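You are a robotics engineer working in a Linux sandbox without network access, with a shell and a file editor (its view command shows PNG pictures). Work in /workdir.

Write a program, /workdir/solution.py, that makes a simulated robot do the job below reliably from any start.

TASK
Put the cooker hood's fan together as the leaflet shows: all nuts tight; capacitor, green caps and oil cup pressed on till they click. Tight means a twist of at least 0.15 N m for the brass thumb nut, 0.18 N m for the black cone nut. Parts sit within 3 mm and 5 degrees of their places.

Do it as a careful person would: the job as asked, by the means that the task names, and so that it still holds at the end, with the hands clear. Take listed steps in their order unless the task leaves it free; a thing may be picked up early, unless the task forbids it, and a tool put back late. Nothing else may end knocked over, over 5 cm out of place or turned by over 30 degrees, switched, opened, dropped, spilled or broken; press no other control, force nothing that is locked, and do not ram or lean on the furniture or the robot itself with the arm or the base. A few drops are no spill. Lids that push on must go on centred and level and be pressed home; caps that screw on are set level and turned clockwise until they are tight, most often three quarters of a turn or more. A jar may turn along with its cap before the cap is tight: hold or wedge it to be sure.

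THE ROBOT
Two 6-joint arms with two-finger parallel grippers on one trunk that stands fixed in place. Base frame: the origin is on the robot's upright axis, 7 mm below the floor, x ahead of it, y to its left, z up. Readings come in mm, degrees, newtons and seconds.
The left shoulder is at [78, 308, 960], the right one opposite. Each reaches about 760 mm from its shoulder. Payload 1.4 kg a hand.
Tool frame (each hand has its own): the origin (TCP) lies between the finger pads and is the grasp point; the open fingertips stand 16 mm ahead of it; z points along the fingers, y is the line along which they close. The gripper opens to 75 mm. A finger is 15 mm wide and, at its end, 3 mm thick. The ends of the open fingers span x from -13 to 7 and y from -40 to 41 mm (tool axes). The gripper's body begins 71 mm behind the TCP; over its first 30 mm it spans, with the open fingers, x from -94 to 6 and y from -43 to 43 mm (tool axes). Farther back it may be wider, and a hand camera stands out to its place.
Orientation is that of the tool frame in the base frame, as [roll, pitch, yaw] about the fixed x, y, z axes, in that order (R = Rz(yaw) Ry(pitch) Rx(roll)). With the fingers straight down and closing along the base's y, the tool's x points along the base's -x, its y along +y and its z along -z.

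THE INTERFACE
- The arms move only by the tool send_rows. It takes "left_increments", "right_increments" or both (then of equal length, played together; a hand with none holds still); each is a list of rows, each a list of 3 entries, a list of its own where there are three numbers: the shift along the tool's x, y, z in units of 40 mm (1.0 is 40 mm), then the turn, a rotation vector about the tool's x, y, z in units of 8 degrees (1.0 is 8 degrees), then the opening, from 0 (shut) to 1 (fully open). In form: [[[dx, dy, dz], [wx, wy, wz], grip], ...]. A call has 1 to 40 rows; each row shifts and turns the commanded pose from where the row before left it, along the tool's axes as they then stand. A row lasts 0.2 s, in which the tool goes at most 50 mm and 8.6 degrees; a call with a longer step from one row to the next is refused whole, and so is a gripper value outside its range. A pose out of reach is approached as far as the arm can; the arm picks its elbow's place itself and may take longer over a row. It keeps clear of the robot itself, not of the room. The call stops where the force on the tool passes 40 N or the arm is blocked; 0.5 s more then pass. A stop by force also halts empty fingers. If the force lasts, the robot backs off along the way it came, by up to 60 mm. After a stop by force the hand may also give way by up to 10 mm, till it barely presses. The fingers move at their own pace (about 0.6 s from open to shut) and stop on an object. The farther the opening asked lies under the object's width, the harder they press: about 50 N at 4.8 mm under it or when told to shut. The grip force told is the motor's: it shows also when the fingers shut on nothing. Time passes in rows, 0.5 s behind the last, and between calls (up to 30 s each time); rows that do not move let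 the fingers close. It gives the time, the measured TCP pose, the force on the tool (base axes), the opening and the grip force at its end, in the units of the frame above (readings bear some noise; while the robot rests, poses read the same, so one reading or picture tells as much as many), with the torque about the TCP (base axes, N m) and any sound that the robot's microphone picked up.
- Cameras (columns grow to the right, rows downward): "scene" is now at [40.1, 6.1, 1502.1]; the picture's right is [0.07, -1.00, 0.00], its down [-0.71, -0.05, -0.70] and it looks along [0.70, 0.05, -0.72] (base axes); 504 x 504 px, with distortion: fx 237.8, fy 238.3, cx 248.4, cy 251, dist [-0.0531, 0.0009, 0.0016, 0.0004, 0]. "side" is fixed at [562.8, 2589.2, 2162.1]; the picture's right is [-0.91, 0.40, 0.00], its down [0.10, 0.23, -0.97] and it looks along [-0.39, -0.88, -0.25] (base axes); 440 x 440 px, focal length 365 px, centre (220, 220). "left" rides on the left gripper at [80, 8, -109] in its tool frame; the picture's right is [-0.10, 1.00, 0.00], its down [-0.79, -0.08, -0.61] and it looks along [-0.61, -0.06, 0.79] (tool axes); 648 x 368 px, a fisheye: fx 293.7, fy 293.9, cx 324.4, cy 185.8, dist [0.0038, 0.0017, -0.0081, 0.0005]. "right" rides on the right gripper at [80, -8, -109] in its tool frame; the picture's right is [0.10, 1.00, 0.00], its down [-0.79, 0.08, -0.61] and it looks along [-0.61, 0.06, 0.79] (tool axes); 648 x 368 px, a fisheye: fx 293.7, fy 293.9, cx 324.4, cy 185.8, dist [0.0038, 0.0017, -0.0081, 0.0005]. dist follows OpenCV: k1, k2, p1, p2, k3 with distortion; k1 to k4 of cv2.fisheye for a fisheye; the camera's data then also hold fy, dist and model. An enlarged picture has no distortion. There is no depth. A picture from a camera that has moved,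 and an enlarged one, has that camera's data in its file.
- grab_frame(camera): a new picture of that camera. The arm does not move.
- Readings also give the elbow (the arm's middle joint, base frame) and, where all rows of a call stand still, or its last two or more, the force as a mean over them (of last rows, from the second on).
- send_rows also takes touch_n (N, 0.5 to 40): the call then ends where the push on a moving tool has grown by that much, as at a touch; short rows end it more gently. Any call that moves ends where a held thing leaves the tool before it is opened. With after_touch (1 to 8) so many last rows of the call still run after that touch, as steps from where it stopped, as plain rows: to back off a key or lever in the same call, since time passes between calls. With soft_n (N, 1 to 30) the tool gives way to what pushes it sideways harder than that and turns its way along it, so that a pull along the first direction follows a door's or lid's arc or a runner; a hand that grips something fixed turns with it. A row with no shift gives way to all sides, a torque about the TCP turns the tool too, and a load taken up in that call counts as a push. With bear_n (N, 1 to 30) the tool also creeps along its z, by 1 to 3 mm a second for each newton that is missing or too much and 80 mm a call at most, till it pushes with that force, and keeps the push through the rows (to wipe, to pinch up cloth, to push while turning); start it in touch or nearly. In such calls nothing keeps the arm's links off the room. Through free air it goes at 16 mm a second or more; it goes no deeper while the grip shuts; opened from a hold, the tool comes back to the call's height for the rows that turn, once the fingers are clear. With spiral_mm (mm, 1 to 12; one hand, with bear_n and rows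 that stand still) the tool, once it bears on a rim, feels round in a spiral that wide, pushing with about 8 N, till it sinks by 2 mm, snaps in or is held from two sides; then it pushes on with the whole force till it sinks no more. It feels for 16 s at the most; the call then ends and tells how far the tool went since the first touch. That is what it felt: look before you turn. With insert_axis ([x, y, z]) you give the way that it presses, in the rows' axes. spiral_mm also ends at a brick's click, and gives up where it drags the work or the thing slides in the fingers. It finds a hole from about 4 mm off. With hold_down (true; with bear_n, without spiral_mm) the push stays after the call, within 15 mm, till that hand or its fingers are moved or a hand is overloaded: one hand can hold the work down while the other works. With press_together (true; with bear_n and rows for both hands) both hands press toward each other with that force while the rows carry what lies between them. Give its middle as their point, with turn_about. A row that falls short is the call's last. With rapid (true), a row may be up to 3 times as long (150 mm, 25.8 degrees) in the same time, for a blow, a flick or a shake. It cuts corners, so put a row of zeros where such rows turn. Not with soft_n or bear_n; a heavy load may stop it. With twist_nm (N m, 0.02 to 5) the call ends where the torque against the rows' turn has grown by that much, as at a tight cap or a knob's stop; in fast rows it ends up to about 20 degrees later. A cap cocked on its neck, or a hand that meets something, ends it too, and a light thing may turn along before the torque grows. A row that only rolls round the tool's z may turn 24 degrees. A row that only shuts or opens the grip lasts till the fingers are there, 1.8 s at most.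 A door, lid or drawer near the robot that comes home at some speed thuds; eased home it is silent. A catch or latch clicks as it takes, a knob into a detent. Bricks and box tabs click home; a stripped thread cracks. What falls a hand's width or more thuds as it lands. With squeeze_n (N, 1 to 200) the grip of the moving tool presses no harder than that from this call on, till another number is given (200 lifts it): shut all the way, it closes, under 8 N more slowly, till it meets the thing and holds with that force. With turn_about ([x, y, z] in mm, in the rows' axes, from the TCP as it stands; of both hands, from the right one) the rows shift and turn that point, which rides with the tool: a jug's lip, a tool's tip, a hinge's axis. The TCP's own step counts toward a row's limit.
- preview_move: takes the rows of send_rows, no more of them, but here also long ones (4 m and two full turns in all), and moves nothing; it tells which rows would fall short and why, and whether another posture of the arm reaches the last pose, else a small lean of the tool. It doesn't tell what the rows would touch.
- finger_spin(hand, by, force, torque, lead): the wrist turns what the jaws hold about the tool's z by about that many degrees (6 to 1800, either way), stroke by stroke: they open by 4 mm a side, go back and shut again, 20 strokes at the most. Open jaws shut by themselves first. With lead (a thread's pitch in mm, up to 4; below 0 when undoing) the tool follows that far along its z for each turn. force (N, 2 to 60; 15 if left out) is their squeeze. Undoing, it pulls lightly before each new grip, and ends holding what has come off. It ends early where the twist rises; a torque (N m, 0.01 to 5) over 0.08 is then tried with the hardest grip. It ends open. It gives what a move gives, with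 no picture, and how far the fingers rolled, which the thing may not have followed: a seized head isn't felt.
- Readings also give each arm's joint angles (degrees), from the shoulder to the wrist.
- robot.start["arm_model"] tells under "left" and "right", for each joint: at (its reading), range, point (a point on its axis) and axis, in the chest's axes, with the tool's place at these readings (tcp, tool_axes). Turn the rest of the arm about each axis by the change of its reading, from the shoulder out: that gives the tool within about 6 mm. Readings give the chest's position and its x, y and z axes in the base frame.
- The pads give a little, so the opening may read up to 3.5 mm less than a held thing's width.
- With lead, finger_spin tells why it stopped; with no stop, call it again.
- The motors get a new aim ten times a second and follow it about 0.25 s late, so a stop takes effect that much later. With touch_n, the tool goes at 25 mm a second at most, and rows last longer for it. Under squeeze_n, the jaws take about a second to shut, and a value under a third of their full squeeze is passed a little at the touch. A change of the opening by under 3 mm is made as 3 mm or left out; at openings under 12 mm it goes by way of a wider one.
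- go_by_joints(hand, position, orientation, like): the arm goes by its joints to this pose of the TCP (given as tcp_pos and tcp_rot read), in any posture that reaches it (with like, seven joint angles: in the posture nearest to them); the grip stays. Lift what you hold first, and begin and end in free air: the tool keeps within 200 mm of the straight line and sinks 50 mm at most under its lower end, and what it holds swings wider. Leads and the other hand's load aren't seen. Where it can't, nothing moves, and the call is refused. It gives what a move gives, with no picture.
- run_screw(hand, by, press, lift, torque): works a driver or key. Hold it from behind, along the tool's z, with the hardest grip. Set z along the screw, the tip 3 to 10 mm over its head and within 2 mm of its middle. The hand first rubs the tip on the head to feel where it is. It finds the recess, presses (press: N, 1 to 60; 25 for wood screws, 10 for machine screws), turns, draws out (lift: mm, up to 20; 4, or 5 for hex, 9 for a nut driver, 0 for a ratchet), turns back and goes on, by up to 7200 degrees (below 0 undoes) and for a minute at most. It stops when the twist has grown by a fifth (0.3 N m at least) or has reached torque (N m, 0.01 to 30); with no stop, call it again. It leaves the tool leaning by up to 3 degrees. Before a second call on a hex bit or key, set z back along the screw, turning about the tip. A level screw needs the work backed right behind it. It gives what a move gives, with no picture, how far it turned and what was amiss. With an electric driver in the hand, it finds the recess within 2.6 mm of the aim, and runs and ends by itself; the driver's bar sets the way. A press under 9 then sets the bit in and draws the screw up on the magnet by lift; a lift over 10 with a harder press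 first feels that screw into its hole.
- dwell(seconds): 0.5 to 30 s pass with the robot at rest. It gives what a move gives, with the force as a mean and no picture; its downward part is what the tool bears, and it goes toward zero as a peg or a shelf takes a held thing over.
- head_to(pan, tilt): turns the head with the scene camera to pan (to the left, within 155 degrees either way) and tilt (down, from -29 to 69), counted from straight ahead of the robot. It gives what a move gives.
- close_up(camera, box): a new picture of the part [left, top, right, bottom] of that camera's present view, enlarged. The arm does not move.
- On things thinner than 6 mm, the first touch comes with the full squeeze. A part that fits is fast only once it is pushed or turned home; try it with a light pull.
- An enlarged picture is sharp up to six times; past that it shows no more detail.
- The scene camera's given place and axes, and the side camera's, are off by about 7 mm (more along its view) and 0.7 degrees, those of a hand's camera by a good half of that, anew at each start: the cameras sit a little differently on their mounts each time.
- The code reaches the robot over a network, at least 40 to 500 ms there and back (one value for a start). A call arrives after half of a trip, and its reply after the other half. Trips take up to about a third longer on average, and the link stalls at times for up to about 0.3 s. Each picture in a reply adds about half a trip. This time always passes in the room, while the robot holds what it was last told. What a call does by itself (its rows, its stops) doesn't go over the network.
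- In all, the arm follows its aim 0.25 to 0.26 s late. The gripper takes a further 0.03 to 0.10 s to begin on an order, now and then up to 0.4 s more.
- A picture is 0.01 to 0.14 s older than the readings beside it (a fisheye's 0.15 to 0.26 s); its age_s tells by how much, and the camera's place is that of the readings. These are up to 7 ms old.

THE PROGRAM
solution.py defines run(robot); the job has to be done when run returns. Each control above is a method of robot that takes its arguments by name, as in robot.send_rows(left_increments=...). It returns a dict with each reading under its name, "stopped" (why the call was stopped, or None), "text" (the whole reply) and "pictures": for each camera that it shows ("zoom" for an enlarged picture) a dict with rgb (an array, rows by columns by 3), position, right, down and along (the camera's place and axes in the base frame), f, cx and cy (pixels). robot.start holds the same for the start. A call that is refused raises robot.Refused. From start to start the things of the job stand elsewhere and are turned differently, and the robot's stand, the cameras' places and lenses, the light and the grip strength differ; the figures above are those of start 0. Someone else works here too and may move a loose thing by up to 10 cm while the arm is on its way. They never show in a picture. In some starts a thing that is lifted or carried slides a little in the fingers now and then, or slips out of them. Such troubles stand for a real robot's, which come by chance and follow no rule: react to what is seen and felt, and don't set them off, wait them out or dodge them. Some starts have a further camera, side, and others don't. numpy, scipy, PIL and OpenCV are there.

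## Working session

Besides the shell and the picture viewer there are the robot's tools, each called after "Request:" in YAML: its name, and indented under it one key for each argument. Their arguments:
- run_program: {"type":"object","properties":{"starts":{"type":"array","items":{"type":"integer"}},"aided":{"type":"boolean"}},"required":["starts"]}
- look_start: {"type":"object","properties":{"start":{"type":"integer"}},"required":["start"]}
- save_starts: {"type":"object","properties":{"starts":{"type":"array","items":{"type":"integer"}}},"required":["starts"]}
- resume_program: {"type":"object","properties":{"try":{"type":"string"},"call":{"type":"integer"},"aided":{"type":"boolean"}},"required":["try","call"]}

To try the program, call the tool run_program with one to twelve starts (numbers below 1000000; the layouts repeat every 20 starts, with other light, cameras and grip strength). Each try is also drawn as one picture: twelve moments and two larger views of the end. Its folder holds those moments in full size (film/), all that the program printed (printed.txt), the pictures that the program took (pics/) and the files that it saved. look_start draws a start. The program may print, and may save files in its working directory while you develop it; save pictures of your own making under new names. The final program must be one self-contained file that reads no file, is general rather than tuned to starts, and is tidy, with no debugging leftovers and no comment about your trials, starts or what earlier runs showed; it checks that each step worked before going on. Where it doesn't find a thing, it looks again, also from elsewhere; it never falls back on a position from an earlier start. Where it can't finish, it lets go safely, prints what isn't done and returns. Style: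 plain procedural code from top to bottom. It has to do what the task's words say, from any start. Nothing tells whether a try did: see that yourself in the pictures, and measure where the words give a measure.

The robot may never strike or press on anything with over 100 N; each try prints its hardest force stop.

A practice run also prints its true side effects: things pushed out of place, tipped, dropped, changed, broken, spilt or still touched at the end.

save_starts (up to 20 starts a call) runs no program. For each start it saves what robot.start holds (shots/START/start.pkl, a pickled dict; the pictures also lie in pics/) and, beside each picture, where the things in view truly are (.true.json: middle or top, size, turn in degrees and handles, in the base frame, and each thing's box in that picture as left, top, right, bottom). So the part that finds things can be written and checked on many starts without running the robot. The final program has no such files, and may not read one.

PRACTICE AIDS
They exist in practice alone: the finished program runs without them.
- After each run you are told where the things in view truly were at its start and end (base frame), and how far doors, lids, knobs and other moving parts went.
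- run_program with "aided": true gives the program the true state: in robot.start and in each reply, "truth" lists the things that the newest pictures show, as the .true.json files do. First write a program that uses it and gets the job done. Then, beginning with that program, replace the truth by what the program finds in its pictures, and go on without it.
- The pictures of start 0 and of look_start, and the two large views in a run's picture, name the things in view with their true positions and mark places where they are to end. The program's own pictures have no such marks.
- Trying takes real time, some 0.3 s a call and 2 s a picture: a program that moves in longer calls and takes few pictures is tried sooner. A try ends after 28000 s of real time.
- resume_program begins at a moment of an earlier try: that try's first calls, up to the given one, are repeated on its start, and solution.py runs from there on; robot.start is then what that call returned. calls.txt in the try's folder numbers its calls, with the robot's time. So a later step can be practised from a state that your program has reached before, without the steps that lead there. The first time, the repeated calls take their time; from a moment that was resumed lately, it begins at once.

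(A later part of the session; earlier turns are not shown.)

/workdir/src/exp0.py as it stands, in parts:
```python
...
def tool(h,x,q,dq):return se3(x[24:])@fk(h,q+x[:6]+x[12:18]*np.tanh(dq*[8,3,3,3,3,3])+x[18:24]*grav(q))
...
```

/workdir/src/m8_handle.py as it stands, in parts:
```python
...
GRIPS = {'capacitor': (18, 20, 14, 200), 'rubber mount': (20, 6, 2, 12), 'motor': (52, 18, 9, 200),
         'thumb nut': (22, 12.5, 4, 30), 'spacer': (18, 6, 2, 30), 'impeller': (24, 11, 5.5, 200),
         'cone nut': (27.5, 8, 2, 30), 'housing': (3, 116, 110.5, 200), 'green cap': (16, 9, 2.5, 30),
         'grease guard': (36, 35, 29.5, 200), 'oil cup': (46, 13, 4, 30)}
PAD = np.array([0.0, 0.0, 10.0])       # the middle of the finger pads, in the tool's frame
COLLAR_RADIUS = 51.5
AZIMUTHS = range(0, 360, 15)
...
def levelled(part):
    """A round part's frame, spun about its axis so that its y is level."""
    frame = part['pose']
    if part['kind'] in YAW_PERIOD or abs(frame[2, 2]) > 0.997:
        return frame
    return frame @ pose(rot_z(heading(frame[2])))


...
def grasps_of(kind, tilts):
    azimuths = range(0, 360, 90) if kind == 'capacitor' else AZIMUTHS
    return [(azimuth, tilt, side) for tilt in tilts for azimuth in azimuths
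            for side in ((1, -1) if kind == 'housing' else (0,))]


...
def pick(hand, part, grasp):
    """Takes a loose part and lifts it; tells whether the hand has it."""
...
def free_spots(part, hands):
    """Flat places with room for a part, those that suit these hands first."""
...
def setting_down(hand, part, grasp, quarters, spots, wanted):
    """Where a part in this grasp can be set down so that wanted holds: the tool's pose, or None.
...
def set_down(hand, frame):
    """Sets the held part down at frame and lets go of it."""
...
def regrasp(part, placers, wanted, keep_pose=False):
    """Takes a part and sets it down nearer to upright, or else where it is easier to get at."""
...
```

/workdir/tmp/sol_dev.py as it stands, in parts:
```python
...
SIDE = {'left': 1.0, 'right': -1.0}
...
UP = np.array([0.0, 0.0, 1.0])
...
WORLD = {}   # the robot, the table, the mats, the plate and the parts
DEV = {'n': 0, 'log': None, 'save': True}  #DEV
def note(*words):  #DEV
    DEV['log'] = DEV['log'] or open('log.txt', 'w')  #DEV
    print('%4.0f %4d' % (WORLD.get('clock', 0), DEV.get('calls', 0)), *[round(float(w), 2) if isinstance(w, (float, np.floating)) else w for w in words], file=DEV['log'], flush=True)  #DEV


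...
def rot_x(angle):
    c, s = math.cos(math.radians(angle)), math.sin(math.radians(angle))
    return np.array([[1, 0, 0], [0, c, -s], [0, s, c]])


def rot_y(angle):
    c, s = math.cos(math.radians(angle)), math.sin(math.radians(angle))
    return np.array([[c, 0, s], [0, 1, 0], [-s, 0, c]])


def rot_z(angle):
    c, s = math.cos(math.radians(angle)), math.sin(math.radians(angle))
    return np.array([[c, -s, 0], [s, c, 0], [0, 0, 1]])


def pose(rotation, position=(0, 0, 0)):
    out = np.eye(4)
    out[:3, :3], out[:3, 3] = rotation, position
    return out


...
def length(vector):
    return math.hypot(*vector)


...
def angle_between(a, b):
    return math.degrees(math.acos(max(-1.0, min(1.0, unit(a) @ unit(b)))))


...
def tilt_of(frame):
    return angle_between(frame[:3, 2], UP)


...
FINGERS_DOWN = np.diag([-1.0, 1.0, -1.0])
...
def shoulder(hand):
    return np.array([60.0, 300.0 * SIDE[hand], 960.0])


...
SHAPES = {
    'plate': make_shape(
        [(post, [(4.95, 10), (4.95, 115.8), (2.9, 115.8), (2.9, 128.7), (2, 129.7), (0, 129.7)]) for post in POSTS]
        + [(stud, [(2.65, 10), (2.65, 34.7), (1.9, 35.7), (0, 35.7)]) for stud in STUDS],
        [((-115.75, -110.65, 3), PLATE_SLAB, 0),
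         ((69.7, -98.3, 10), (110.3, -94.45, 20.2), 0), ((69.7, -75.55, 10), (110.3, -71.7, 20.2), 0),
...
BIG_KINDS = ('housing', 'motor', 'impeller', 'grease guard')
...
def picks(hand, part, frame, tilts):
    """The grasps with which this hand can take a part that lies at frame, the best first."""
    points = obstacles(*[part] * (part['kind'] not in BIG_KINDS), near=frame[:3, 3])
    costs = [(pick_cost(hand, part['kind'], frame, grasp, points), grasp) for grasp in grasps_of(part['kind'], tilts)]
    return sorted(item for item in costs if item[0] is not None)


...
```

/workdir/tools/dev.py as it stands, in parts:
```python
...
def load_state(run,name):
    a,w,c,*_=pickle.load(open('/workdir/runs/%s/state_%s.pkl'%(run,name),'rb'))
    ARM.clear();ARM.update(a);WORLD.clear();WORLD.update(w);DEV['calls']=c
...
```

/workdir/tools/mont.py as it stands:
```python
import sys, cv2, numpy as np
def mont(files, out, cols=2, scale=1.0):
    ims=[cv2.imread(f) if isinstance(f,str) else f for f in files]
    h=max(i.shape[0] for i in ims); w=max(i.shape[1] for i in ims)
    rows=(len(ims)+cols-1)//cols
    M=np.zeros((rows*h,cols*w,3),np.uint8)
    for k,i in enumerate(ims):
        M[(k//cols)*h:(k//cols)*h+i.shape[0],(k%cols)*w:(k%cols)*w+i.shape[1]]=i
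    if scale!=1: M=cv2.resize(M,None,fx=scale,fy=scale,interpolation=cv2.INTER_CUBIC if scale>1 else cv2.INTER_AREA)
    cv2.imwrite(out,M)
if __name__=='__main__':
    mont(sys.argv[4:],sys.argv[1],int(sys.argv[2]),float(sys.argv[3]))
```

```bash
cd /workdir; cat src/m8_handle.py src/m8b_seat.py
```

```text
# ------------------------------------------------------ picking and setting down

# For each kind: the width that is gripped, the height of the pads on the part,
# the least height of the fingertips, and the squeeze in newtons.
GRIPS = {'capacitor': (18, 20, 14, 200), 'rubber mount': (20, 6, 2, 12), 'motor': (52, 18, 9, 200),
         'thumb nut': (22, 12.5, 4, 30), 'spacer': (18, 6, 2, 30), 'impeller': (24, 11, 5.5, 200),
         'cone nut': (27.5, 8, 2, 30), 'housing': (3, 116, 110.5, 200), 'green cap': (16, 9, 2.5, 30),
         'grease guard': (36, 35, 29.5, 200), 'oil cup': (46, 13, 4, 30)}
PAD = np.array([0.0, 0.0, 10.0])       # the middle of the finger pads, in the tool's frame
COLLAR_RADIUS = 51.5
AZIMUTHS = range(0, 360, 15)
UPRIGHT_TILTS = (12, 18, 6, 24, 0, 30, 36, 42, 48, -12, -24, -36)


def grasp_pose(kind, grasp):
    """The tool's pose in the part's frame for a grasp: its azimuth, tilt, and side of the collar."""
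    azimuth, tilt, side = grasp
    _, height, floor, _ = GRIPS[kind]
    axes = rot_z(azimuth) @ rot_y(-tilt) @ FINGERS_DOWN
    tips = 6 * abs(axes[2, 2]) + 6.3 * abs(axes[2, 0])
    if abs(tilt) < 70:
        height = max(height, floor + tips)
    elif abs(tilt) > 110:
        height = min(height, SHAPES[kind]['height'] - 2 - tips)
    return pose(axes, height * UP + side * COLLAR_RADIUS * axes[:, 1] - axes @ PAD)


def grip_width(kind, grasp):
    return 32 if kind == 'capacitor' and grasp[0] % 180 else GRIPS[kind][0]


def open_width(kind, grasp):
    return grip_width(kind, grasp) + (20 if kind == 'housing' else 12)


def posture_cost(hand, tools, width, points, least=3.5):
    """How awkward these poses of the tool are, or None where one is out of reach or touches something."""
    joints = list(itertools.takewhile(lambda q: q is not None, (joints_for(hand, tool, 1) for tool in tools)))
    if len(joints) < len(tools):
        return None
    if min(clearance(tool, width, points) for tool in tools) < least:
        return None
    gap = min(gap_to_hand(apply(invert(tool), points), width + 4) for tool in tools)
    return 1.5 * max(0, 10 - min(map(room_in_joints, joints))) + 2 * max(0, 8 - gap) + 0.04 * abs(joints[0][5])


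def levelled(part):
    """A round part's frame, spun about its axis so that its y is level."""
    frame = part['pose']
    if part['kind'] in YAW_PERIOD or abs(frame[2, 2]) > 0.997:
        return frame
    return frame @ pose(rot_z(heading(frame[2])))


def picking_pose(kind, frame, grasp):
    """The tool's pose on a loose part, raised by what the fingertips need; None if that is too much."""
    tool = frame @ grasp_pose(kind, grasp)
    tips = np.vstack([finger_corners(width, side)[:12] for side in (1, -1)
                      for width in (grip_width(kind, grasp), open_width(kind, grasp))])
    for rise in np.arange(0, 3.1 if kind in TWO_ENDED + ('green cap',) else 6.1, 0.5):
        if gap_to_ground(apply(shifted(tool, rise * UP), tips)) > 3.6:
            return shifted(tool, rise * UP)
    return None


def pick_cost(hand, kind, frame, grasp, points):
    nominal = frame @ grasp_pose(kind, grasp)
    if abs(nominal[2, 1]) > 0.3 or joints_for(hand, nominal) is None:
        return None
    tool = picking_pose(kind, frame, grasp)
    if tool is None:
        return None
    cost = posture_cost(hand, [shifted(tool, rise * UP) for rise in (0, 12, 28)], open_width(kind, grasp), points)
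    return cost and cost + 2 * (tool - nominal)[2, 3] + 0.3 * abs(angle_between(tool[:3, 0], UP) - 102)


def grasps_of(kind, tilts):
    azimuths = range(0, 360, 90) if kind == 'capacitor' else AZIMUTHS
    return [(azimuth, tilt, side) for tilt in tilts for azimuth in azimuths
            for side in ((1, -1) if kind == 'housing' else (0,))]


def picks(hand, part, frame, tilts):
    """The grasps with which this hand can take a part that lies at frame, the best first."""
    points = obstacles(*[part] * (part['kind'] not in BIG_KINDS), near=frame[:3, 3])
    costs = [(pick_cost(hand, part['kind'], frame, grasp, points), grasp) for grasp in grasps_of(part['kind'], tilts)]
    return sorted(item for item in costs if item[0] is not None)


def sight_part(hand, part, extra):
    """Refines a loose part's pose from where the hand is now; tells whether it is there."""
    kind = part['kind']
    view, blockers = photograph(hand, middle_of(part), SHAPES[kind]['size'] + 12), blockers_for(hand, part)
    found = fit(view, model_of(kind), part['pose'], part['doubt'] + extra, blockers, widths=(7, 4, 2.5, 1.5, 1))
    note('sight part', view['n'], found['score'], difference(found['pose'], part['pose']))  #DEV
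    show(view, 'part %.2f' % found['score'], (model_of(kind), found['pose'], blockers))  #DEV
    if found['score'] > 0.45:
        part['pose'], part['doubt'] = found['pose'], found['doubt']
    return found['score'] > 0.45


def in_base_axes(tool, doubt):
    axes = np.kron(np.eye(2), tool[:3, :3])
    return axes @ doubt @ axes.T


def sight_load(hand, view):
    """Measures how the part sits in the fingers, where it may have slid or turned."""
    arm = ARM[hand]
    tool, model = tool_now(hand), model_of(arm['part']['kind'])
    expected, blockers = tool @ arm['hold'], blockers_for(hand)[:-1]
    found = fit(view, model, expected, in_base_axes(tool, spread(0.6, 0.4, 0.6, 0.6, 1.5, 0.6)), blockers, expected)
    if found['score'] < arm['sharpness'] - 0.08:
        doubt = in_base_axes(tool, spread(3, 0.5, 3, 2, 6, 2))
        turned = [turned_about(expected, apply(tool, PAD), rotation_of(turn * tool[:3, 1])) for turn in (-16, -8, 0, 8, 16)]
        fits = [fit(view, model, frame, doubt, blockers, widths=(9, 6, 4, 2.5, 1.5, 1)) for frame in turned]
        best = max(fits, key=lambda other: other['support'])
        found = best if best['score'] > found['score'] + 0.04 else found
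    note('load', view['n'], found['score'], difference(invert(tool) @ found['pose'], arm['hold']))  #DEV
    arm['hold'], arm['sharpness'] = invert(tool) @ found['pose'], found['score']
    return found['score'] > 0.35


def photograph_load(hand):
    shape, hold = load_of(hand)
    return photograph(hand, apply(tool_now(hand) @ hold, 0.4 * shape['centre']), 1.1 * shape['size'] + 16)


def is_holding(hand):
    """Whether the part is still between the fingers. If not, it is taken to lie below them."""
    arm = ARM[hand]
    if arm['part'] and abs(arm['width'] - arm['held_width']) > min(3.5, 0.6 * arm['held_width']):
        note('LOST', arm['part']['kind'], arm['width'], arm['held_width'])  #DEV
        let_go(hand, 12)
    return arm['part'] is not None


def close_on(hand, part, width, squeeze):
    """Shuts the jaws on a part, and tells whether they hold something of this width."""
    arm = ARM[hand]
    set_jaws(hand, 0, squeeze)
    note('closed', part['kind'], arm['width'], width)  #DEV
    if not max(0.6, width - 4.5) < arm['width'] < width + 2.5:
        set_jaws(hand, width + 12)
        return False
    arm.update(part=part, hold=invert(tool_now(hand)) @ pose_of(part), held_width=arm['width'], sharpness=0.75)
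    return True


def let_go(hand, extra):
    arm = ARM[hand]
    part, arm['part'] = arm['part'], None
    part['pose'], part['doubt'] = tool_now(hand) @ arm['hold'], spread(1, 1, 1, 3, 3, 3)
    set_jaws(hand, arm['held_width'] + extra)


def rise(hand, height, speed=12):
    return glide(hand, shifted(tool_now(hand), height * UP), speed)


def pick(hand, part, grasp):
    """Takes a loose part and lifts it; tells whether the hand has it."""
    arm, kind = ARM[hand], part['kind']
    note('PICK', hand, kind, grasp, part['pose'][:3, 3])  #DEV
    arm['opening'] = open_width(kind, grasp)
    grip = invert(part['pose']) @ picking_pose(kind, part['pose'], grasp)
    if not travel(hand, joints_for(hand, shifted(part['pose'] @ grip, 28 * UP))):
        return False
    if not sight_part(hand, part, spread(2, 2, 1, 1, 1, 1)):
        return False
    arrived = glide(hand, part['pose'] @ grip, 8)
    trim(hand, part['pose'] @ grip, 1)
    if arrived and sight_part(hand, part, spread(1, 1, 0.3, 0.5, 0.5, 0.5)):
        trim(hand, part['pose'] @ grip, 0.8)
        note('at grasp', difference(part['pose'] @ grip, tool_now(hand)))  #DEV
        if close_on(hand, part, grip_width(kind, grasp), GRIPS[kind][3]):
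            pads = apply(arm['hold'] @ grip, PAD)
            squared = turned_about(arm['hold'], pads, swing((arm['hold'] @ grip)[:3, 1], (0, 1, 0)))
            arm['hold'] = shifted(squared, (0, -pads[1], 0))
            view = photograph_load(hand)
            sight_load(hand, view)
            show(view, 'held', (model_of(kind), tool_now(hand) @ arm['hold']))  #DEV
    rise(hand, 28)
    return is_holding(hand)


def bear_down(hand, force):
    """Lets the held part, or the fingertips, push straight down with this force."""
    arm = ARM[hand]
    point = apply(arm['hold'], (0, 0, 0)) if arm['part'] else FINGER_TIP * UP
    push = lean(hand, arm['q'], -force * UP, point)
    aim = arm['q'] + REST_BIAS + push + np.clip(push, -1, 1) * drag(arm['q'])
    return send(hand, list(np.linspace(arm['aim'], aim, 4)[1:]) + [aim])


def free_spots(part, hands):
    """Flat places with room for a part, those that suit these hands first."""
    girth = SHAPES[part['kind']]['size']
    points = obstacles(part)
    spots = []
    for depth in np.arange(WORLD['edge'], WORLD['foot'][1], 25):
        for across in np.arange(WORLD['right'] - 125, WORLD['left'], 25):
            spot = apply(WORLD['bench'], (depth, across, 0))
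            room = np.hypot(*(points - spot).T[:2]).min() - girth
            levels = levels_near(spot, girth + 12)
            off_plate = np.abs(apply(invert(WORLD['plate']['pose']), spot)[:2]).max() > PLATE_SLAB[0]
            if room > 22 and len(levels) == 1 and off_plate and abs(across) > 150 and on_bench(spot, girth + 45):
                strain = sum(abs(length((spot - shoulder(hand))[:2]) - 370) for hand in hands)
                spots.append((strain - 2 * min(room, 90), (*spot[:2], levels[0])))
    chosen = []
    for _, spot in sorted(spots):
        if all(math.dist(spot, other) > 45 for other in chosen):
            chosen.append(np.array(spot))
    return chosen[:14]


def setting_down(hand, part, grasp, quarters, spots, wanted):
    """Where a part in this grasp can be set down so that wanted holds: the tool's pose, or None.

    quarters is 0 for upright, 1 or -1 for on its side, and 2 or -2 for upside down.
    """
    kind = part['kind']
    azimuth, tilt, _ = grasp
    pitch = min(max(tilt - 90 * quarters, -35), 46)
    if abs(tilt - 90 * quarters - pitch) > (13 if kind not in BIG_KINDS else 3):
        return None
    grip, centre = grasp_pose(kind, grasp), SHAPES[kind]['centre']
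    for spot in spots:
        points = obstacles(part, near=spot)
        for yaw in heading(spot - shoulder(hand)) + np.array([0, 25, -25, 50, -50, 75, -75, 100, -100]):
            released, resting = [rot_z(yaw) @ rot_y(angle) @ rot_z(-azimuth) for angle in (tilt - pitch, 90 * quarters)]
            tool = pose(released, spot + resting_height(kind, released) * UP - released @ centre) @ grip
            frame = pose(resting, spot + resting_height(kind, resting) * UP - resting @ centre)
            cost = posture_cost(hand, [shifted(tool, height * UP) for height in (2.5, 30)], open_width(kind, grasp), points)
            if cost is not None and cost < 12 and wanted(frame):
                return tool @ invert(grip)
    return None


def set_down(hand, frame):
    """Sets the held part down at frame and lets go of it."""
    arm = ARM[hand]
    note('SET DOWN', hand, frame[:3, 3], tilt_of(frame))  #DEV
    skin = SHAPES[arm['part']['kind']]['skin']
    level = apply(frame, skin)[:, 2].min()
    above = joints_for(hand, shifted(frame @ invert(arm['hold']), 22 * UP), -3)
    if above is None or not travel(hand, above) or not is_holding(hand):
        return
    sight_load(hand, photograph_load(hand))
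    for _ in range(2):
        tool = tool_now(hand)
        corners = np.vstack([BODY_CORNERS, finger_corners(arm['width'], 1), finger_corners(arm['width'], -1)])
        drop = min(apply(tool @ arm['hold'], skin)[:, 2].min() - level, gap_to_ground(apply(tool, corners)) - 2.5)
        if drop > 4:
            rise(hand, 1 - drop, 6)
        else:
            trim(hand, shifted(tool, -drop * UP), 0.6, 2)
    let_go(hand, 12)
    rise(hand, 30)


def regrasp(part, placers, wanted, keep_pose=False):
    """Takes a part and sets it down nearer to upright, or else where it is easier to get at."""
    kind = part['kind']
    frame = part['pose'] = levelled(part)
    lying = round(tilt_of(frame) / 90)
    tilts = [tilt for tilt in range(-174, 181, 6) if abs(abs(tilt) - tilt_of(frame)) < 50]
    options = {hand: picks(hand, part, frame, tilts) for hand in SIDE}

    def can_go_on(quarters):
        tilts = [(), (48, 54, -48, -42), (144, 138, -138, -132)][abs(quarters)]
        return lambda at: any(picks(hand, part, at, tilts) for hand in placers) if tilts else wanted(at)

    for turns in ([lying] if keep_pose else range(lying + 1)):
        for hand in sorted(SIDE, key=lambda hand: options[hand][:1] or [(999,)]):
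            spots = free_spots(part, {hand, placers[0]}) if options[hand] else []
            best = {grasp[1:]: (cost, grasp) for cost, grasp in reversed(options[hand])}
            for _, grasp in sorted(best.values()):
                quarters = turns if grasp[1] > 0 else -turns
                target = setting_down(hand, part, grasp, quarters, spots, wanted if keep_pose else can_go_on(quarters))
                if target is not None:
                    if pick(hand, part, grasp):
                        set_down(hand, target)
                    return True
    note('NO REGRASP', kind, {hand: len(options[hand]) for hand in SIDE})  #DEV
    return False
# ------------------------------------------------------------- seating a part

# The leaflet's steps: the kind, its places on the plate, its height over the table
# when it is home, and its height when it first meets what it goes on.
STEPS = {'capacitor': ([(90, -85)], 10, 20.2), 'rubber mount': (STUDS, 10, 35.7), 'motor': ([AXIS], 22, 35.7),
         'thumb nut': (STUDS, 26, 35.7), 'spacer': ([AXIS], 53, 95), 'impeller': ([AXIS], 65, 95),
         'cone nut': ([AXIS], 83, 95), 'housing': ([AXIS], 12, 25.7), 'green cap': (POSTS, 120, 129.7),
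         'grease guard': ([AXIS], 125.5, 134), 'oil cup': ([AXIS], 153, 167.5)}
CLICKING = ('capacitor', 'green cap', 'oil cup')
SCREWED = {'thumb nut': 0.15, 'cone nut': 0.18}      # the twist, in N m, that counts as tight
CENTRED_ON = {'spacer': 'motor', 'impeller': 'motor', 'cone nut': 'motor', 'grease guard': 'housing',
              'oil cup': 'grease guard'}
MATING_RING = {'motor': (62, 0), 'housing': (100, 104), 'grease guard': (49, 0)}    # radius and height


def fitted(kind=None):
    return [part for part in things() if 'seat' in part and kind in (None, part['kind'])]


def home_of(kind, place):
    """A part's place in the plate's frame."""
    if kind in CENTRED_ON:
        place = fitted(CENTRED_ON[kind])[0]['seat'][:2, 3]
    return pose(np.eye(3), (*place, STEPS[kind][1]))


def over(seat, height):
    """The pose above a seat at this height over the table."""
    return WORLD['plate']['pose'] @ pose(seat[:3, :3], (*seat[:2, 3], height))


def approach_height(kind, seat):
    """The height at which a part clears all that stands round its place."""
    standing = np.vstack([apply(part.get('seat', np.eye(4)), SHAPES[part['kind']]['skin'])
                          for part in [WORLD['plate']] + fitted()])
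    near = np.hypot(*(standing - seat[:3, 3]).T[:2]) < SHAPES[kind]['girth'] + 8
    return standing[near, 2].max() + 16


def placings(hand, kind, home):
    """The cost and the azimuth on the plate of the best way to seat a part in each class of grasp."""
    top = approach_height(kind, home)
    frames = [over(home, height) for height in np.linspace(home[2, 3], top, 3 + int((top - home[2, 3]) / 45))]
    points = obstacles(near=frames[1][:3, 3] + 60 * UP)
    best = {}
    for grasp in grasps_of(kind, UPRIGHT_TILTS):
        azimuth, tilt, side = grasp
        grip = grasp_pose(kind, grasp)
        cost = posture_cost(hand, [frame @ grip for frame in frames], open_width(kind, grasp) - 3, points, 1.5)
        if cost is not None:
            cost += abs(tilt - 12) * (1 if kind in CLICKING else 0.5)
            key = azimuth % YAW_PERIOD.get(kind, 15), tilt, side
            best[key] = min(best.get(key, (math.inf,)), (cost, azimuth))
    return best


def best_transfer(part, frame, ways):
    """The best hand and grasp with which a part goes from frame straight to its seat, or None."""
    options = []
    for hand in SIDE:
        for cost, grasp in picks(hand, part, frame, {key[1] for key in ways[hand]}):
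            key = grasp[0] % YAW_PERIOD.get(part['kind'], 15), *grasp[1:]
            if key in ways[hand]:
                options.append((cost + ways[hand][key][0], hand, grasp, ways[hand][key][1] - grasp[0]))
    return min(options, default=None)


def sight_assembly(hand, view, doubt, *but):
    """Measures where the plate, with all that is on it, lies as this hand sees it."""
    plate = WORLD['plate']
    parts = [part for part in fitted() if part['home'] and all(part is not other for other in but)]
    model = model_of('plate') + [(SHAPES[part['kind']], part['seat']) for part in parts]
    blockers = blockers_for(hand, plate, *parts)
    found = fit(view, model, plate['pose'], doubt, blockers, widths=(5, 3, 2, 1.3, 1))
    note('assembly', view['n'], found['score'], difference(found['pose'], plate['pose']))  #DEV
    DEV['assembly'] = (model, found['pose'], blockers)  #DEV
    if found['score'] > 0.35:
        plate['pose'], plate['doubt'] = found['pose'], found['doubt']
    return found['score'] > 0.35


def level_plate():
    frame = WORLD['plate']['pose']
    WORLD['plate']['pose'] = pose(rot_z(heading(frame[:3, 0])), (*frame[:2, 3], WORLD['table']))


def sight_widely(hand, *but):
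    """A first, wide look at the assembly from a new posture."""
    level_plate()
    top = max([part['seat'][2, 3] for part in fitted()], default=0)
    view = photograph(hand, apply(WORLD['plate']['pose'], (10 + 0.6 * top) * UP), 200)
    seen = sight_assembly(hand, view, spread(2, 2, 1, 0.3, 0.3, 0.5), *but)
    show(view, 'wide', DEV['assembly'])  #DEV
    return seen


def misfit(hand, seat):
    """Looks at the held part and its place. Gives the shift that takes its holes to the tips, and the turn."""
    arm = ARM[hand]
    kind = arm['part']['kind']
    view = photograph_load(hand)
    sight_load(hand, view)
    sight_assembly(hand, view, WORLD['plate']['doubt'] + spread(0.3, 0.3, 0.3, 0.05, 0.05, 0.05))
    ring = pose(np.eye(3), MATING_RING.get(kind, (0, 0))[1] * UP)
    here, goal = tool_now(hand) @ arm['hold'] @ ring, over(seat, STEPS[kind][2]) @ ring
    error = difference(goal, here)
    if kind not in YAW_PERIOD:
        error[3:] = vector_of(swing(here[:3, 2], goal[:3, 2]))
    note('misfit', error)  #DEV
    show(view, '%.1f %.1f %.1f' % tuple(error[:3]), DEV['assembly'], (model_of(kind), tool_now(hand) @ arm['hold']))  #DEV
    return error


def mating_point(hand):
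    """The middle of the held part's holes, in the tool's frame."""
    return apply(ARM[hand]['hold'], MATING_RING.get(ARM[hand]['part']['kind'], (0, 0))[1] * UP)


def shift_load(hand, step, speed=6):
    tool = tool_now(hand)
    return glide(hand, shifted(turned_about(tool, apply(tool, mating_point(hand)), rotation_of(step[3:])), step[:3]), speed)


def line_up(hand, seat, offset):
    """Aims the held part so that a turn of the shoulder joint alone lands it on its place; gives the gap."""
    arm = ARM[hand]
    kind = arm['part']['kind']
    radius = MATING_RING.get(kind, (20,))[0]
    for turn in range(14):
        error = misfit(hand, seat)
        gap, hover = -error[2], 2.5 + radius * math.radians(length(error[3:5]))
        arc = jacobian(hand, arm['q'], mating_point(hand))[:3, 1]
        error[:3] -= arc * error[2] / arc[2] - offset
        yaw_lever = radius * (kind in YAW_PERIOD)
        miss = math.hypot(*error[:2], yaw_lever * math.radians(error[5]))
        if miss < 0.2 + 0.04 * turn and gap < hover + 2.5:
            break
        step = correction(hand, error, mating_point(hand), yaw_lever)
        step[1] += (hover - gap) / arc[2]
        step[1] *= not -1.8 < step[1] * arc[2] < 1
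        nudge(hand, step)
    note('lined up', turn, miss, gap)  #DEV
    return gap


def land(hand, gap):
    """Lowers the part with the shoulder joint alone, so that the other joints keep their aim."""
    arm = ARM[hand]
    rest, shoulder_joint = at_rest(hand, arm['q']), np.eye(6)[1]
    turn = (gap + 2) / -jacobian(hand, arm['q'], mating_point(hand))[2, 1] + 0.8
    send(hand, [rest + shoulder_joint * (drag(arm['q'])[1] + turn * t) for t in np.linspace(0, 1, 8)])


def engage(hand, seat):
    """Gets the held part started on its stud, shaft or rim, and tells whether it is."""
    arm = ARM[hand]
    kind = arm['part']['kind']
    for attempt in range(8):
        error = misfit(hand, seat)
        for hover in (30, 8, 8):
            if -error[2] > hover + 6 or hover == 8 and (length(error[3:5]) > 1.2 or length(error[:2]) > 4):
                shift_load(hand, error + np.r_[hover * UP, 0, 0, 0], 10)
                sight_widely(hand)
                error = misfit(hand, seat)
        if not is_holding(hand) or length(error[3:5]) > 6:
            return False
        land(hand, line_up(hand, seat, 0.15 * attempt * rot_z(137 * attempt)[:, 0] * (attempt > 1)))
        error = misfit(hand, seat)
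        note('LANDED', kind, attempt, error, arm['force'])  #DEV
        if error[2] > (1.3 if kind in SCREWED else 2.5) and length(error[:2]) < 2.5:
            return True
        if abs(error[2]) < 2.5 and kind not in BIG_KINDS:
            ray = mating_point(hand) - camera_mount(hand, arm['calibration'])[:3, 3]
            arm['hold'] = shifted(arm['hold'], 0.7 * unit(ray) * error[2] / min(-0.5, tool_now(hand)[2, :3] @ unit(ray)))
        rise(hand, max(error[2], 0) + 5, 6)
    return False


def push_home(hand, depth):
    """Lowers the held part by this much and presses it down, till it clicks if it is to click."""
    kind, clicks = ARM[hand]['part']['kind'], WORLD['clicks']
    if depth > 3:
        rise(hand, -depth, 5)
    for force in (8, 14, 20, 26, 31) if kind in CLICKING else (5,):
        bear_down(hand, force)
        note('bear', force, ARM[hand]['force'], tool_now(hand)[:3, 3], ARM[hand]['width'])  #DEV
        if WORLD['clicks'] > clicks:
            break
    relax(hand)


def measure_seat(hand, part):
    """Measures how a part sits on the assembly, and tells whether it is there at all."""
    kind = part['kind']
    sight_widely(hand, part)
    view, blockers = photograph(hand, middle_of(part), 1.1 * SHAPES[kind]['size'] + 20), blockers_for(hand, part)
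    sight_assembly(hand, view, WORLD['plate']['doubt'] + spread(0.1, 0.1, 0.1, 0.02, 0.02, 0.02), part)
    found = fit(view, model_of(kind), pose_of(part), spread(0.5, 0.5, 3, 2, 2, 1), blockers, widths=(7, 4, 2.5, 1.5, 1))
    show(view, 'seat %.2f' % found['score'], DEV['assembly'], (model_of(kind), found['pose'], blockers))  #DEV
    note('SEAT', kind, view['n'], found['score'], (invert(WORLD['plate']['pose']) @ found['pose'])[:3, 3], tilt_of(found['pose']))  #DEV
    if found['score'] > 0.4:
        part['seat'] = invert(WORLD['plate']['pose']) @ found['pose']
    return found['score'] > 0.4


def put_on(hand, seat):
    """Carries the held part to its seat, puts it on and lets go; tells whether it went on."""
    part, clicks = ARM[hand]['part'], WORLD['clicks']
    kind = part['kind']
    _, home, entry = STEPS[kind]
    above = joints_for(hand, over(seat, approach_height(kind, seat)) @ invert(ARM[hand]['hold']), -3)
    if above is None or not (travel(hand, above) and is_holding(hand) and sight_widely(hand) and engage(hand, seat)):
        return False
    if kind in SCREWED:
        relax(hand)
    else:
        push_home(hand, (tool_now(hand) @ ARM[hand]['hold'] - over(seat, home))[2, 3])
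    let_go(hand, 18 if kind == 'housing' else 9)
    height = (part['pose'] - WORLD['plate']['pose'])[2, 3]
    part.update(seat=pose(seat[:3, :3], (*seat[:2, 3], max(home, height))), home=False, clicked=WORLD['clicks'] > clicks)
    rise(hand, 25)
    return True
```

```bash
cd /workdir; cat src/m8d_plate.py src/m9_run.py tmp/dv.py tmp/x.py tools/u10.py tools/dev.py tools/build.py
```

```text
# ------------------------------------------------- pulling the plate within reach

def in_the_way(shift):
    """The loose parts, and whether a mat or the table's edge, lie in the plate's way to this shift."""
    frames = [shifted(WORLD['plate']['pose'], shift * t) for t in (0.3, 0.65, 1)]
    rim = np.vstack([apply(frame, SHAPES['plate']['skin'][SHAPES['plate']['skin'][:, 2] < 5]) for frame in frames])
    barred = apply(invert(WORLD['bench']), rim)[:, 0].min() < WORLD['edge'] + 12 or any(
        (np.abs(apply(invert(mat), rim)) < corner + 12)[:, :2].all(axis=1).any() for mat, corner in WORLD['mats'])
    parts = [part for part in WORLD['parts'] if any(
        (np.abs(apply(invert(frame) @ part['pose'], SHAPES[part['kind']]['skin'])) < PLATE_SLAB + 10)[:, :2].all(axis=1).any()
        for frame in frames)]
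    return parts, barred


def best_shift(fixed):
    """The shift that brings the plate nearest to both arms; parts in its way count against it."""
    def cost(shift):
        parts, barred = in_the_way(shift)
        middle = WORLD['plate']['pose'][:3, 3] + shift
        strain = sum(max(0, length((middle - shoulder(hand))[:2]) - 400) ** 2 for hand in SIDE) / 200
        return strain + shift.any() * (15 + 999 * barred + len(parts) * (999 if fixed else 30)) + 0.05 * length(shift)

    shifts = [WORLD['bench'][:3, :3] @ (-depth, across, 0) for depth in range(0, 130, 10) for across in range(-24, 25, 8)]
    return min(shifts, key=cost)


def pull_plate(shift):
    """Slides the plate by one of its posts or studs, on the side to which it goes."""
    plate = WORLD['plate']
    handles = [(*post, 85, 10) for post in POSTS] + [(*stud, 24, 5.5) for stud in STUDS]
    options = []
    for *handle, width in handles:
        point = apply(plate['pose'], handle)
        askew = angle_between((point - plate['pose'][:3, 3]) * (1, 1, 0), shift)
        others, own = obstacles(plate, near=point), obstacles(near=point)
        for hand, azimuth, tilt in itertools.product(SIDE, AZIMUTHS, UPRIGHT_TILTS if askew < 50 else ()):
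            axes = rot_z(azimuth) @ rot_y(-tilt) @ FINGERS_DOWN
            tool = pose(axes, point - axes @ PAD)
            taking = posture_cost(hand, [shifted(tool, height * UP) for height in (0, 20, 40)], width + 20, own, 6)
            pulling = taking and posture_cost(hand, [shifted(tool, shift * t + height * UP) for t, height in ((0.5, 0), (1, 0), (1, 40))], width + 20, others, 6)
            if pulling:
                options.append((taking + pulling + 2 * askew, hand, azimuth, tilt, width, tool))
    if not options:
        return
    _, hand, azimuth, tilt, width, tool = min(options, key=lambda option: option[0])
    note('PULL', hand, azimuth, tilt, width, shift)  #DEV
    grip, before = invert(plate['pose']) @ tool, plate['pose']
    ARM[hand]['opening'] = width + 20
    if not (travel(hand, joints_for(hand, shifted(tool, 40 * UP))) and sight_widely(hand)):
        return
    glide(hand, plate['pose'] @ grip)
    trim(hand, plate['pose'] @ grip)
    set_jaws(hand, 0)
    start = tool_now(hand)
    path = paced(hand, [ARM[hand]['q']] + straight(hand, start, shifted(start, shift)), 7)
    send(hand, [aim + lean(hand, q, 4 * unit(shift), PAD) for q, aim in zip(path, leading_aims(hand, path))])
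    relax(hand)
    plate['pose'] = shifted(plate['pose'], (tool_now(hand) - start)[:3, 3])
    set_jaws(hand, width + 20)
    rise(hand, 30)
    find_plate(hand, apply(plate['pose'], grip[:3, 3]), 6)
    note('pulled', difference(plate['pose'], before))  #DEV


def find_plate(hand, pivot, sway):
    """Finds the plate again after it has slid, and turned about a point."""
    plate = WORLD['plate']
    level_plate()
    view = photograph(hand, middle_of(plate), 220)
    model = model_of('plate') + [(SHAPES[part['kind']], part['seat']) for part in fitted()]
    blockers, doubt = blockers_for(hand, plate, *fitted()), spread(sway, sway, 1, 0.3, 0.3, 3)
    guesses = [align(view, model, turned_about(plate['pose'], pivot, rot_z(yaw)), doubt, blockers) for yaw in range(-30, 31, 2)]
    fits = [fit(view, model, guess, doubt, blockers, guess, (8, 5, 3.5, 2.5, 1.5, 1))
            for guess, _ in sorted(guesses, key=lambda guess: -guess[1])[:4]]
    found = max(fits, key=lambda other: other['score'])
    show(view, 'plate %.2f' % found['score'], (model, found['pose'], blockers))  #DEV
    note('find plate', view['n'], found['score'])  #DEV
    if found['score'] > 0.45:
        plate['pose'] = found['pose']
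    return found['score'] > 0.45


def bring_plate():
    """Clears the plate's way and pulls it to where the hands can work on it from above."""
    for _ in range(5):
        shift = best_shift(False)
        parts = in_the_way(shift)[0]
        if not shift.any() or not parts:
            break
        hands = sorted(SIDE, key=lambda hand: length(middle_of(parts[0]) - shoulder(hand)))
        if inspect(parts[0]) and not regrasp(parts[0], hands, lambda frame: True):
            break
    for _ in range(2):
        shift = best_shift(True)
        if shift.any():
            pull_plate(shift)
# ---------------------------------------------------------------------- run

def wake(robot):
    """Sets up the records and takes both arms to their resting place."""
    WORLD.clear()
    WORLD.update(robot=robot, plate={'kind': 'plate'}, parts=[], mats=[], walls=np.zeros((0, 3)), clicks=0,
                 random=np.random.default_rng(1))
    for hand in SIDE:
        ARM[hand] = {'calibration': CALIBRATION_GUESS, 'stiction': np.full((2, 6), 0.5), 'opening': 75, 'part': None}
    take_readings(robot.start)
    for hand in SIDE:
        go_by_joints(hand, *ARM[hand]['read'])
        if DEV.get('resume'): continue  #DEV
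        swing_to(hand, np.r_[ARM[hand]['q'][0], HOME[1:]])
        swing_to(hand, HOME)


def next_loose(kind):
    """A loose part of this kind, looked for again if none is known."""
    for hands in ((), ('left', 'right')):
        if hands:
            take_stock(survey(hands))
        loose = [part for part in things() if part['kind'] == kind and 'seat' not in part]
        if loose:
            return min(loose, key=lambda part: (part.get('tries', 0) // 4, middle_of(part)[0]))
    raise RuntimeError('a %s was not found' % kind)


def put_aside(hand, grasp):
    """Sets down a part that cannot be seated in its present grasp."""
    part = ARM[hand]['part']
    target = setting_down(hand, part, grasp, 0, free_spots(part, [hand]), lambda frame: True)
    if target is not None:
        set_down(hand, target)
    if ARM[hand]['part']:
        raise RuntimeError('there is no room to set the %s down' % part['kind'])


def fetch_and_put_on(kind, place):
    """Gets a part of this kind onto its place, standing it upright first if need be."""
    home = home_of(kind, place)
    for attempt in range(12):
        part = next_loose(kind)
        part['tries'] = part.get('tries', 0) + 1
        if not inspect(part):
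            continue
        level_plate()
        ways = {hand: placings(hand, kind, home) for hand in SIDE}
        ease = {hand: min(ways[hand].values(), default=(999,))[0] for hand in SIDE}
        part['pose'] = levelled(part)
        plan = best_transfer(part, part['pose'], ways)
        note('PLAN', kind, plan, ease, time.process_time())  #DEV
        limit = min(ease.values()) + 45 + 12 * attempt
        if plan is None or plan[0] > limit:
            if regrasp(part, sorted(SIDE, key=ease.get), lambda frame: (best_transfer(part, frame, ways) or (999,))[0] < limit) or not plan:
                continue
        _, hand, grasp, yaw = plan
        if pick(hand, part, grasp):
            if put_on(hand, home @ pose(rot_z(yaw))):
                return hand, part
            if is_holding(hand):
                put_aside(hand, grasp)
    raise RuntimeError('a %s could not be put on' % kind)


def mount(kind, place):
    hand, part = fetch_and_put_on(kind, place)
    measure_seat(hand, part)
    part['home'] = True
def save_state(name):
    note('STATE',name,'cpu',time.process_time())
    pickle.dump((ARM,{k:v for k,v in WORLD.items() if k!='robot'},DEV['calls'],DEV['n']),open('state_%s.pkl'%name,'wb'))
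def resume(robot,run,name):
    a,w,c,*n=pickle.load(open('/workdir/runs/%s/state_%s.pkl'%(run,name),'rb'));ARM.update(a);WORLD.update(w);WORLD['robot']=robot;DEV['calls']=0;DEV['n']=n[0] if n else 100
def run(robot):
    wake(robot);calibrate();V=survey(('right','left'));map_table(V);take_stock(V);del V;save_state('stock')
    bring_plate();save_state('plate')
"""dry run of the planner, no robot"""
from dev import *
import dev
def fake_pick(hand,part,grasp):
    tool=picking_pose(part['kind'],part['pose'],grasp);ARM[hand]['opening']=ARM[hand]['width']=open_width(part['kind'],grasp)
    ok=travel(hand,joints_for(hand,shifted(tool,28*UP)));ARM[hand].update(part=part,hold=invert(tool)@part['pose']);OUT.append('%s%s%s'%(hand[0],grasp[1],'' if ok else '!'));return True
def fake_set(hand,frame):
    ok=travel(hand,joints_for(hand,shifted(frame@invert(ARM[hand]['hold']),22*UP),-3));p=ARM[hand]['part'];ARM[hand]['part']=None
    t=round(tilt_of(frame)/90);R=(swing(frame[:3,2],UP*(1-t)) if t!=1 else swing(frame[:3,2],frame[:3,2]*(1,1,0)))@frame[:3,:3];c=SHAPES[p['kind']]['centre'];m=apply(frame,c)
    m[2]=levels_near(m,1)[0]+resting_height(p['kind'],R);p['pose']=pose(R,m-R@c);OUT.append('v%d%s'%(tilt_of(frame),'' if ok else '!'))
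def fake_put(hand,seat):
    p=ARM[hand]['part'];q=joints_for(hand,over(seat,approach_height(p['kind'],seat))@invert(ARM[hand]['hold']),-3);ok=q is not None and travel(hand,q);ARM[hand]['part']=None;p['seat']=seat;p['home']=True;OUT.append(';' if ok else '!;');return True
def fake_follow(hand,path):ARM[hand]['q']=path[-1];return True
def fake_pull(shift):WORLD['plate']['pose']=shifted(WORLD['plate']['pose'],shift);OUT.append('PULL %s'%shift[:2].round())
dev.pick=fake_pick;dev.set_down=fake_set;dev.put_on=fake_put;dev.follow=fake_follow;dev.inspect=lambda p:True;dev.pull_plate=fake_pull;dev.note=lambda *a:None
for s in map(int,sys.argv[1:]):
    load_state('023_start%d'%s,'stock');OUT=[];t=time.time()
    try:
        bring_plate()
        for k,(places,_,_) in STEPS.items():
            OUT.append(k.split()[-1][:5].upper())
            for pl in places:fetch_and_put_on(k,pl)
    except RuntimeError as e:OUT.append(str(e))
    print(s,WORLD['plate']['pose'][:2,3].round(),'%.0fs'%(time.time()-t),' '.join(OUT),flush=True)
"""from dev import *  -> all of the program's modules + helpers to load runs"""
import sys,os,glob,pickle,json
sys.path.insert(0,'/workdir/tools')
from build import source
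from mont import mont
open('/workdir/tmp/sol_dev.py','w').write(source())
exec(compile(source(),'/workdir/tmp/sol_dev.py','exec'),globals())
DEV['save']=False; DEV['log']=sys.stdout
def load_view(run,n):
    v=pickle.load(open('/workdir/runs/%s/view%03d.pkl'%(run,n),'rb'))
    v['rgb']=cv2.imdecode(v['rgb'],1); v['free']=free_pixels(v,v['tool'],v['width']); return v
def load_state(run,name):
    a,w,c,*_=pickle.load(open('/workdir/runs/%s/state_%s.pkl'%(run,name),'rb'))
    ARM.clear();ARM.update(a);WORLD.clear();WORLD.update(w);DEV['calls']=c
def recalibrated(v):
    v['tool']=tool_at(v['hand'],v['q']);v['camera']=v['tool']@camera_mount(v['hand'],ARM[v['hand']]['calibration']);v['free']=free_pixels(v,v['tool'],v['width']);return v
NAMES={'fan back plate':'plate','fan motor':'motor','rubber mount':'rubber mount','white shaft spacer':'spacer','fan impeller':'impeller','fan housing':'housing','grease guard':'grease guard','brass thumb nut':'thumb nut','black cone nut':'cone nut','green push cap':'green cap','black capacitor':'capacitor','brown oil cup':'oil cup'}
def truth(s):
    """true things of start s in the program's own frame: kind, centre, tilt, size"""
    L={}
    for f in glob.glob('/workdir/shots/%d/pics/*.true.json'%s):
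        for t in json.load(open(f))['things']:L[t['name'],tuple(t['centre'])]=t
    p=[t for t in L.values() if t['name']=='fan back plate'][0]
    G=WORLD['plate']['pose']@invert(pose(rot_z(p['yaw']),[*p['centre'][:2],p['foot_top_z'][0]]))
    return [(NAMES.get(t['name'],t['name']),apply(G,t['centre']),t['tilt'],t['size']) for t in L.values()]
"""build.py [final] [extra files...]: concatenates src/m*.py into solution.py"""
import sys,glob,re
def source(final=False,extra=()):
    s='\n\n'.join(open(f).read() for f in sorted(glob.glob('/workdir/src/m*.py'))+list(extra))
    if final:
        s='\n'.join(l for l in s.split('\n') if not l.rstrip().endswith('#DEV'));s=re.sub(r'\n{4,}','\n\n\n',s).rstrip()+'\n'
    return s
if __name__=='__main__':
    a=sys.argv[1:];s=source('final' in a,[f for f in a if f!='final']);compile(s,'solution.py','exec');open('/workdir/solution.py','w').write(s);print(s.count('\n'),'lines')
```

```bash
cd /workdir/tools; cat > u11.py <<'EOF'
from dev import *
import dev
dev.note=lambda *a:None
for s in map(int,sys.argv[1:]):
    load_state('023_start%d'%s,'stock')
    p=[p for p in WORLD['parts'] if p['kind']=='capacitor'][0]
    f=p['pose'];print(s,f[:3,3],'axis',f[:3,2],'y',f[:3,1],[round(length((f[:3,3]-shoulder(h))[:2])) for h in SIDE])
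    tilts = [tilt for tilt in range(-174, 181, 6) if abs(abs(tilt) - tilt_of(f)) < 50]
    for h in SIDE: print(h,sorted(g[:2] for c,g in picks(h,p,f,tilts)))
EOF
python3 u11.py 0 2 5 8
```

```text
0 [ 705.3  -243.95  764.35] axis [ 0.97  0.23 -0.  ] y [ 0. -0.  1.] [844, 648]
left []
right [(270, 138)]
2 [ 586.29 -209.64  753.7 ] axis [ 0.14 -0.99 -0.01] y [-0.01 -0.01  1.  ] [733, 534]
left []
right []
5 [ 275.9  -185.96  753.87] axis [ 0.98 -0.22 -0.  ] y [-0.07 -0.32  0.94] [532, 244]
left []
right []
8 [ 625.46 -335.51  739.12] axis [-0.08 -1.   -0.  ] y [-0.01 -0.    1.  ] [851, 567]
left []
right []
```

```bash
cd /workdir; python3 - <<'EOF'
import re
p='src/m8_handle.py';s=open(p).read()
s=s.replace("""'impeller': (24, 11, 5.5, 200),
         'cone nut': (27.5, 8, 2, 30), 'housing': (3, 116, 110.5, 200), 'green cap': (16, 9, 2.5, 30),
         'grease guard': (36, 35, 29.5, 200),""","""'impeller': (24, 11, 6.6, 200),
         'cone nut': (27.5, 8, 2, 30), 'housing': (3, 116, 111.6, 200), 'green cap': (16, 9, 2.5, 30),
         'grease guard': (36, 35, 31.1, 200),""")
a=s.index("def grasp_pose");b=s.index("def open_width")
s=s[:a]+'''def is_endwise(kind, grasp):
    """A grasp is its azimuth, its tilt and a side: of the housing's collar, or of another part's two ends."""
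    return kind != 'housing' and grasp[2] != 0


def facing(kind, grasp):
    return rot_z(grasp[0]) @ rot_x(90 * grasp[2] * is_endwise(kind, grasp))


def grasp_pose(kind, grasp):
    """The tool's pose in the part's frame."""
    _, tilt, side = grasp
    _, height, floor, _ = GRIPS[kind]
    axes = facing(kind, grasp) @ rot_y(-tilt) @ FINGERS_DOWN
    if is_endwise(kind, grasp):
        return pose(axes, SHAPES[kind]['centre'] - axes @ PAD)
    tips = 6 * abs(axes[2, 2]) + 6.3 * abs(axes[2, 0])
    if abs(tilt) < 70:
        height = max(height, floor + tips)
    elif abs(tilt) > 110:
        height = min(height, SHAPES[kind]['height'] - 2 - tips)
    return pose(axes, height * UP + side * COLLAR_RADIUS * axes[:, 1] - axes @ PAD)


def grip_width(kind, grasp):
    if is_endwise(kind, grasp):
        return SHAPES[kind]['height']
    return 32 if kind == 'capacitor' and grasp[0] % 180 else GRIPS[kind][0]


'''+s[b:]
s=s.replace("if abs(nominal[2, 1]) > 0.3 or","if abs(nominal[2, 1]) > 0.45 or")
s=s.replace("""    return cost and cost + 2 * (tool - nominal)[2, 3] + 0.3 * abs(angle_between(tool[:3, 0], UP) - 102)""",
"""    return cost and (cost + 2 * (tool - nominal)[2, 3] + 0.3 * abs(angle_between(tool[:3, 0], UP) - 102)
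                     + 15 * abs(tool[2, 1]) + 10 * is_endwise(kind, grasp))""")
a=s.index("def grasps_of");b=s.index("def picks(")
s=s[:a]+'''def grasps_of(kind, tilts):
    azimuths = range(0, 360, 90) if kind == 'capacitor' else AZIMUTHS
    sides = (1, -1) if kind == 'housing' else (0,)
    endwise = itertools.product((0, 180), [tilt for tilt in tilts if tilt > 0], (1, -1))
    return list(itertools.product(azimuths, tilts, sides)) + list(endwise) * (90 in tilts)


'''+s[b:]
s=s.replace("""    azimuth, tilt, _ = grasp
    pitch = min(max(tilt - 90 * quarters, -35), 46)
    if abs(tilt - 90 * quarters - pitch) > (13 if kind not in BIG_KINDS else 3):
        return None
""","""    tilt = grasp[1]
    pitch = min(max(tilt - 90 * quarters, -35), 46)
    if abs(tilt - 90 * quarters - pitch) > (3 if kind in BIG_KINDS else 13) or is_endwise(kind, grasp) and quarters != 1:
        return None
""")
s=s.replace("@ rot_y(angle) @ rot_z(-azimuth) for","@ rot_y(angle) @ facing(kind, grasp).T for")
a=s.index("def regrasp")
s=s[:a]+'''def regrasp(part, placers, wanted):
    """Takes a part and sets it down nearer to upright, or else where it is easier to get at."""
    frame = part['pose'] = levelled(part)
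    lying = round(tilt_of(frame) / 90)
    tilts = [tilt for tilt in range(-174, 181, 6) if abs(abs(tilt) - tilt_of(frame)) < 56]
    options = {hand: picks(hand, part, frame, tilts) for hand in SIDE}

    def can_be_turned_up(at):
        tilts = (48, 54, -48, -42) if tilt_of(at) < 135 else (144, 138, -138, -132)
        return any(picks(hand, part, at, tilts) for hand in placers)

    aims = [(0, wanted), (1, can_be_turned_up), (2, can_be_turned_up)][:lying + 1] + [(lying, lambda at: True)]
    for turns, suits in aims:
        for hand in sorted(SIDE, key=lambda hand: options[hand][:1] or [(999,)]):
            spots = free_spots(part, {hand, placers[0]}) if options[hand] else []
            best = {grasp[1:]: (cost, grasp) for cost, grasp in reversed(options[hand])}
            for _, grasp in sorted(best.values()):
                target = setting_down(hand, part, grasp, turns if grasp[1] > 0 else -turns, spots, suits)
                if target is not None:
                    if pick(hand, part, grasp):
                        set_down(hand, target)
                    return True
    note('NO REGRASP', part['kind'], {hand: len(options[hand]) for hand in SIDE})  #DEV
    return False
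'''
open(p,'w').write(s)
EOF
cd tools; sed -i "s/OUT.append('%s%s%s'%(hand\[0\],grasp\[1\],/OUT.append('%s%s%s%s'%(hand[0],grasp[1],'e'*is_endwise(part['kind'],grasp),/" u10.py; (python3 u10.py 0 1 2 3 4 & python3 u10.py 5 6 7 8 9; wait)
```

```text
0 [467.  49.] 19s l-90 v90 PULL [-88. -26.] CAPAC r138 v92 r102 v90 r-48 v12 r12 ; MOUNT l18 ; l42 ; l12 ; MOTOR r24 ; NUT l18 ; l12 ; l18 ; SPACE r24 ; IMPEL r30 ; NUT r24 ; HOUSI l24 ; CAP l30 ; l-48 v12 l12 ; l30 ; GUARD r42 ; CUP r30 ;
5 [357.  49.] 42s PULL [-76. -29.] CAPAC r96 v90 r54 v8 l48 ; MOUNT l12 ; l12 ; l12 ; MOTOR r12 ; NUT l12 ; l12 ; l12 ; SPACE r12 ; IMPEL r18 ; NUT r-12 ; HOUSI a housing could not be put on
1 [436.  32.] 33s PULL [-109.  -23.] CAPAC r132 v90 r54 v8 r12 ; MOUNT l12 ; l12 ; l24 ; MOTOR r12 ; NUT l18 ; l12 ; l12 ; SPACE r18 ; IMPEL r24 ; NUT r-138 v103 r-48 v12 r18 ; HOUSI l24 ; CAP l12 v0 l36 ; l12 ; l24 ; GUARD a grease guard could not be put on
6 [401.  81.] 26s PULL [-116.  -31.] CAPAC r54 v8 r12 ; MOUNT l12 ; l12 ; l12 ; MOTOR r12 ; NUT l12 ; l12 ; l12 ; SPACE r18 ; IMPEL r36 ; NUT r18 ; HOUSI l24 ; CAP l18 ; l12 ; l18 ; GUARD a grease guard could not be put on
2 [455. 128.] 27s PULL [-89. -27.] CAPAC r42e v90 r-48 v12 r12 ; MOUNT l12 ; l12 ; l30 ; MOTOR l18 ; NUT l12 ; l12 ; l36 ; SPACE r36 ; IMPEL r36 ; NUT l36 ; HOUSI a housing could not be put on
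7 [480. -47.] 22s PULL [-88.  24.] CAPAC r102 v90 r-48 v12 r12 ; MOUNT l114 v90 r18 ; r-48 v12 r12 ; l30 ; MOTOR r12 ; NUT l36 ; l12 ; l24 ; SPACE r12 ; IMPEL r24 ; NUT r12 ; HOUSI l36 ; CAP l42 v0 r24 ; l24 ; l42 ; GUARD r36 ; CUP r18 ;
8 [440. 136.] 1s PULL [-91. -19.] PULL [ -1. -16.] CAPAC a capacitor could not be put on
9 [446.  90.] 18s PULL [-88. -26.] CAPAC r102 v90 r-48 v12 r12 ; MOUNT l12 ; l12 ; l24 ; MOTOR r24 ; NUT l12 ; l12 ; l12 ; SPACE r24 ; IMPEL r36 ; NUT r24 ; HOUSI l18 ; CAP l24 ; l12 ; l12 ; GUARD r36 ; CUP r30 ;
3 [414. -11.] 33s PULL [-100.    0.] CAPAC r102 v90 r-48 v12 r12 ; MOUNT r138 v92 r54 v8 l24 ; r12 ; l12 ; MOTOR r12 ; NUT l18 ; l12 ; l12 ; SPACE r30 ; IMPEL r18 ; NUT r12 ; HOUSI l24 ; CAP r30 ; l12 ; l24 ; GUARD a grease guard could not be put on
4 [500. 217.] 24s CAPAC r96 v90 r54 v8 r30 ; MOUNT l12 ; l12 ; l12 ; MOTOR l12 ; NUT l12 ; l12 ; l12 ; SPACE r12 v0 l12 ; IMPEL r42 v0 l30 ; NUT l30 ; HOUSI l24 ; CAP l24 ; l12 ; a green cap could not be put on
```

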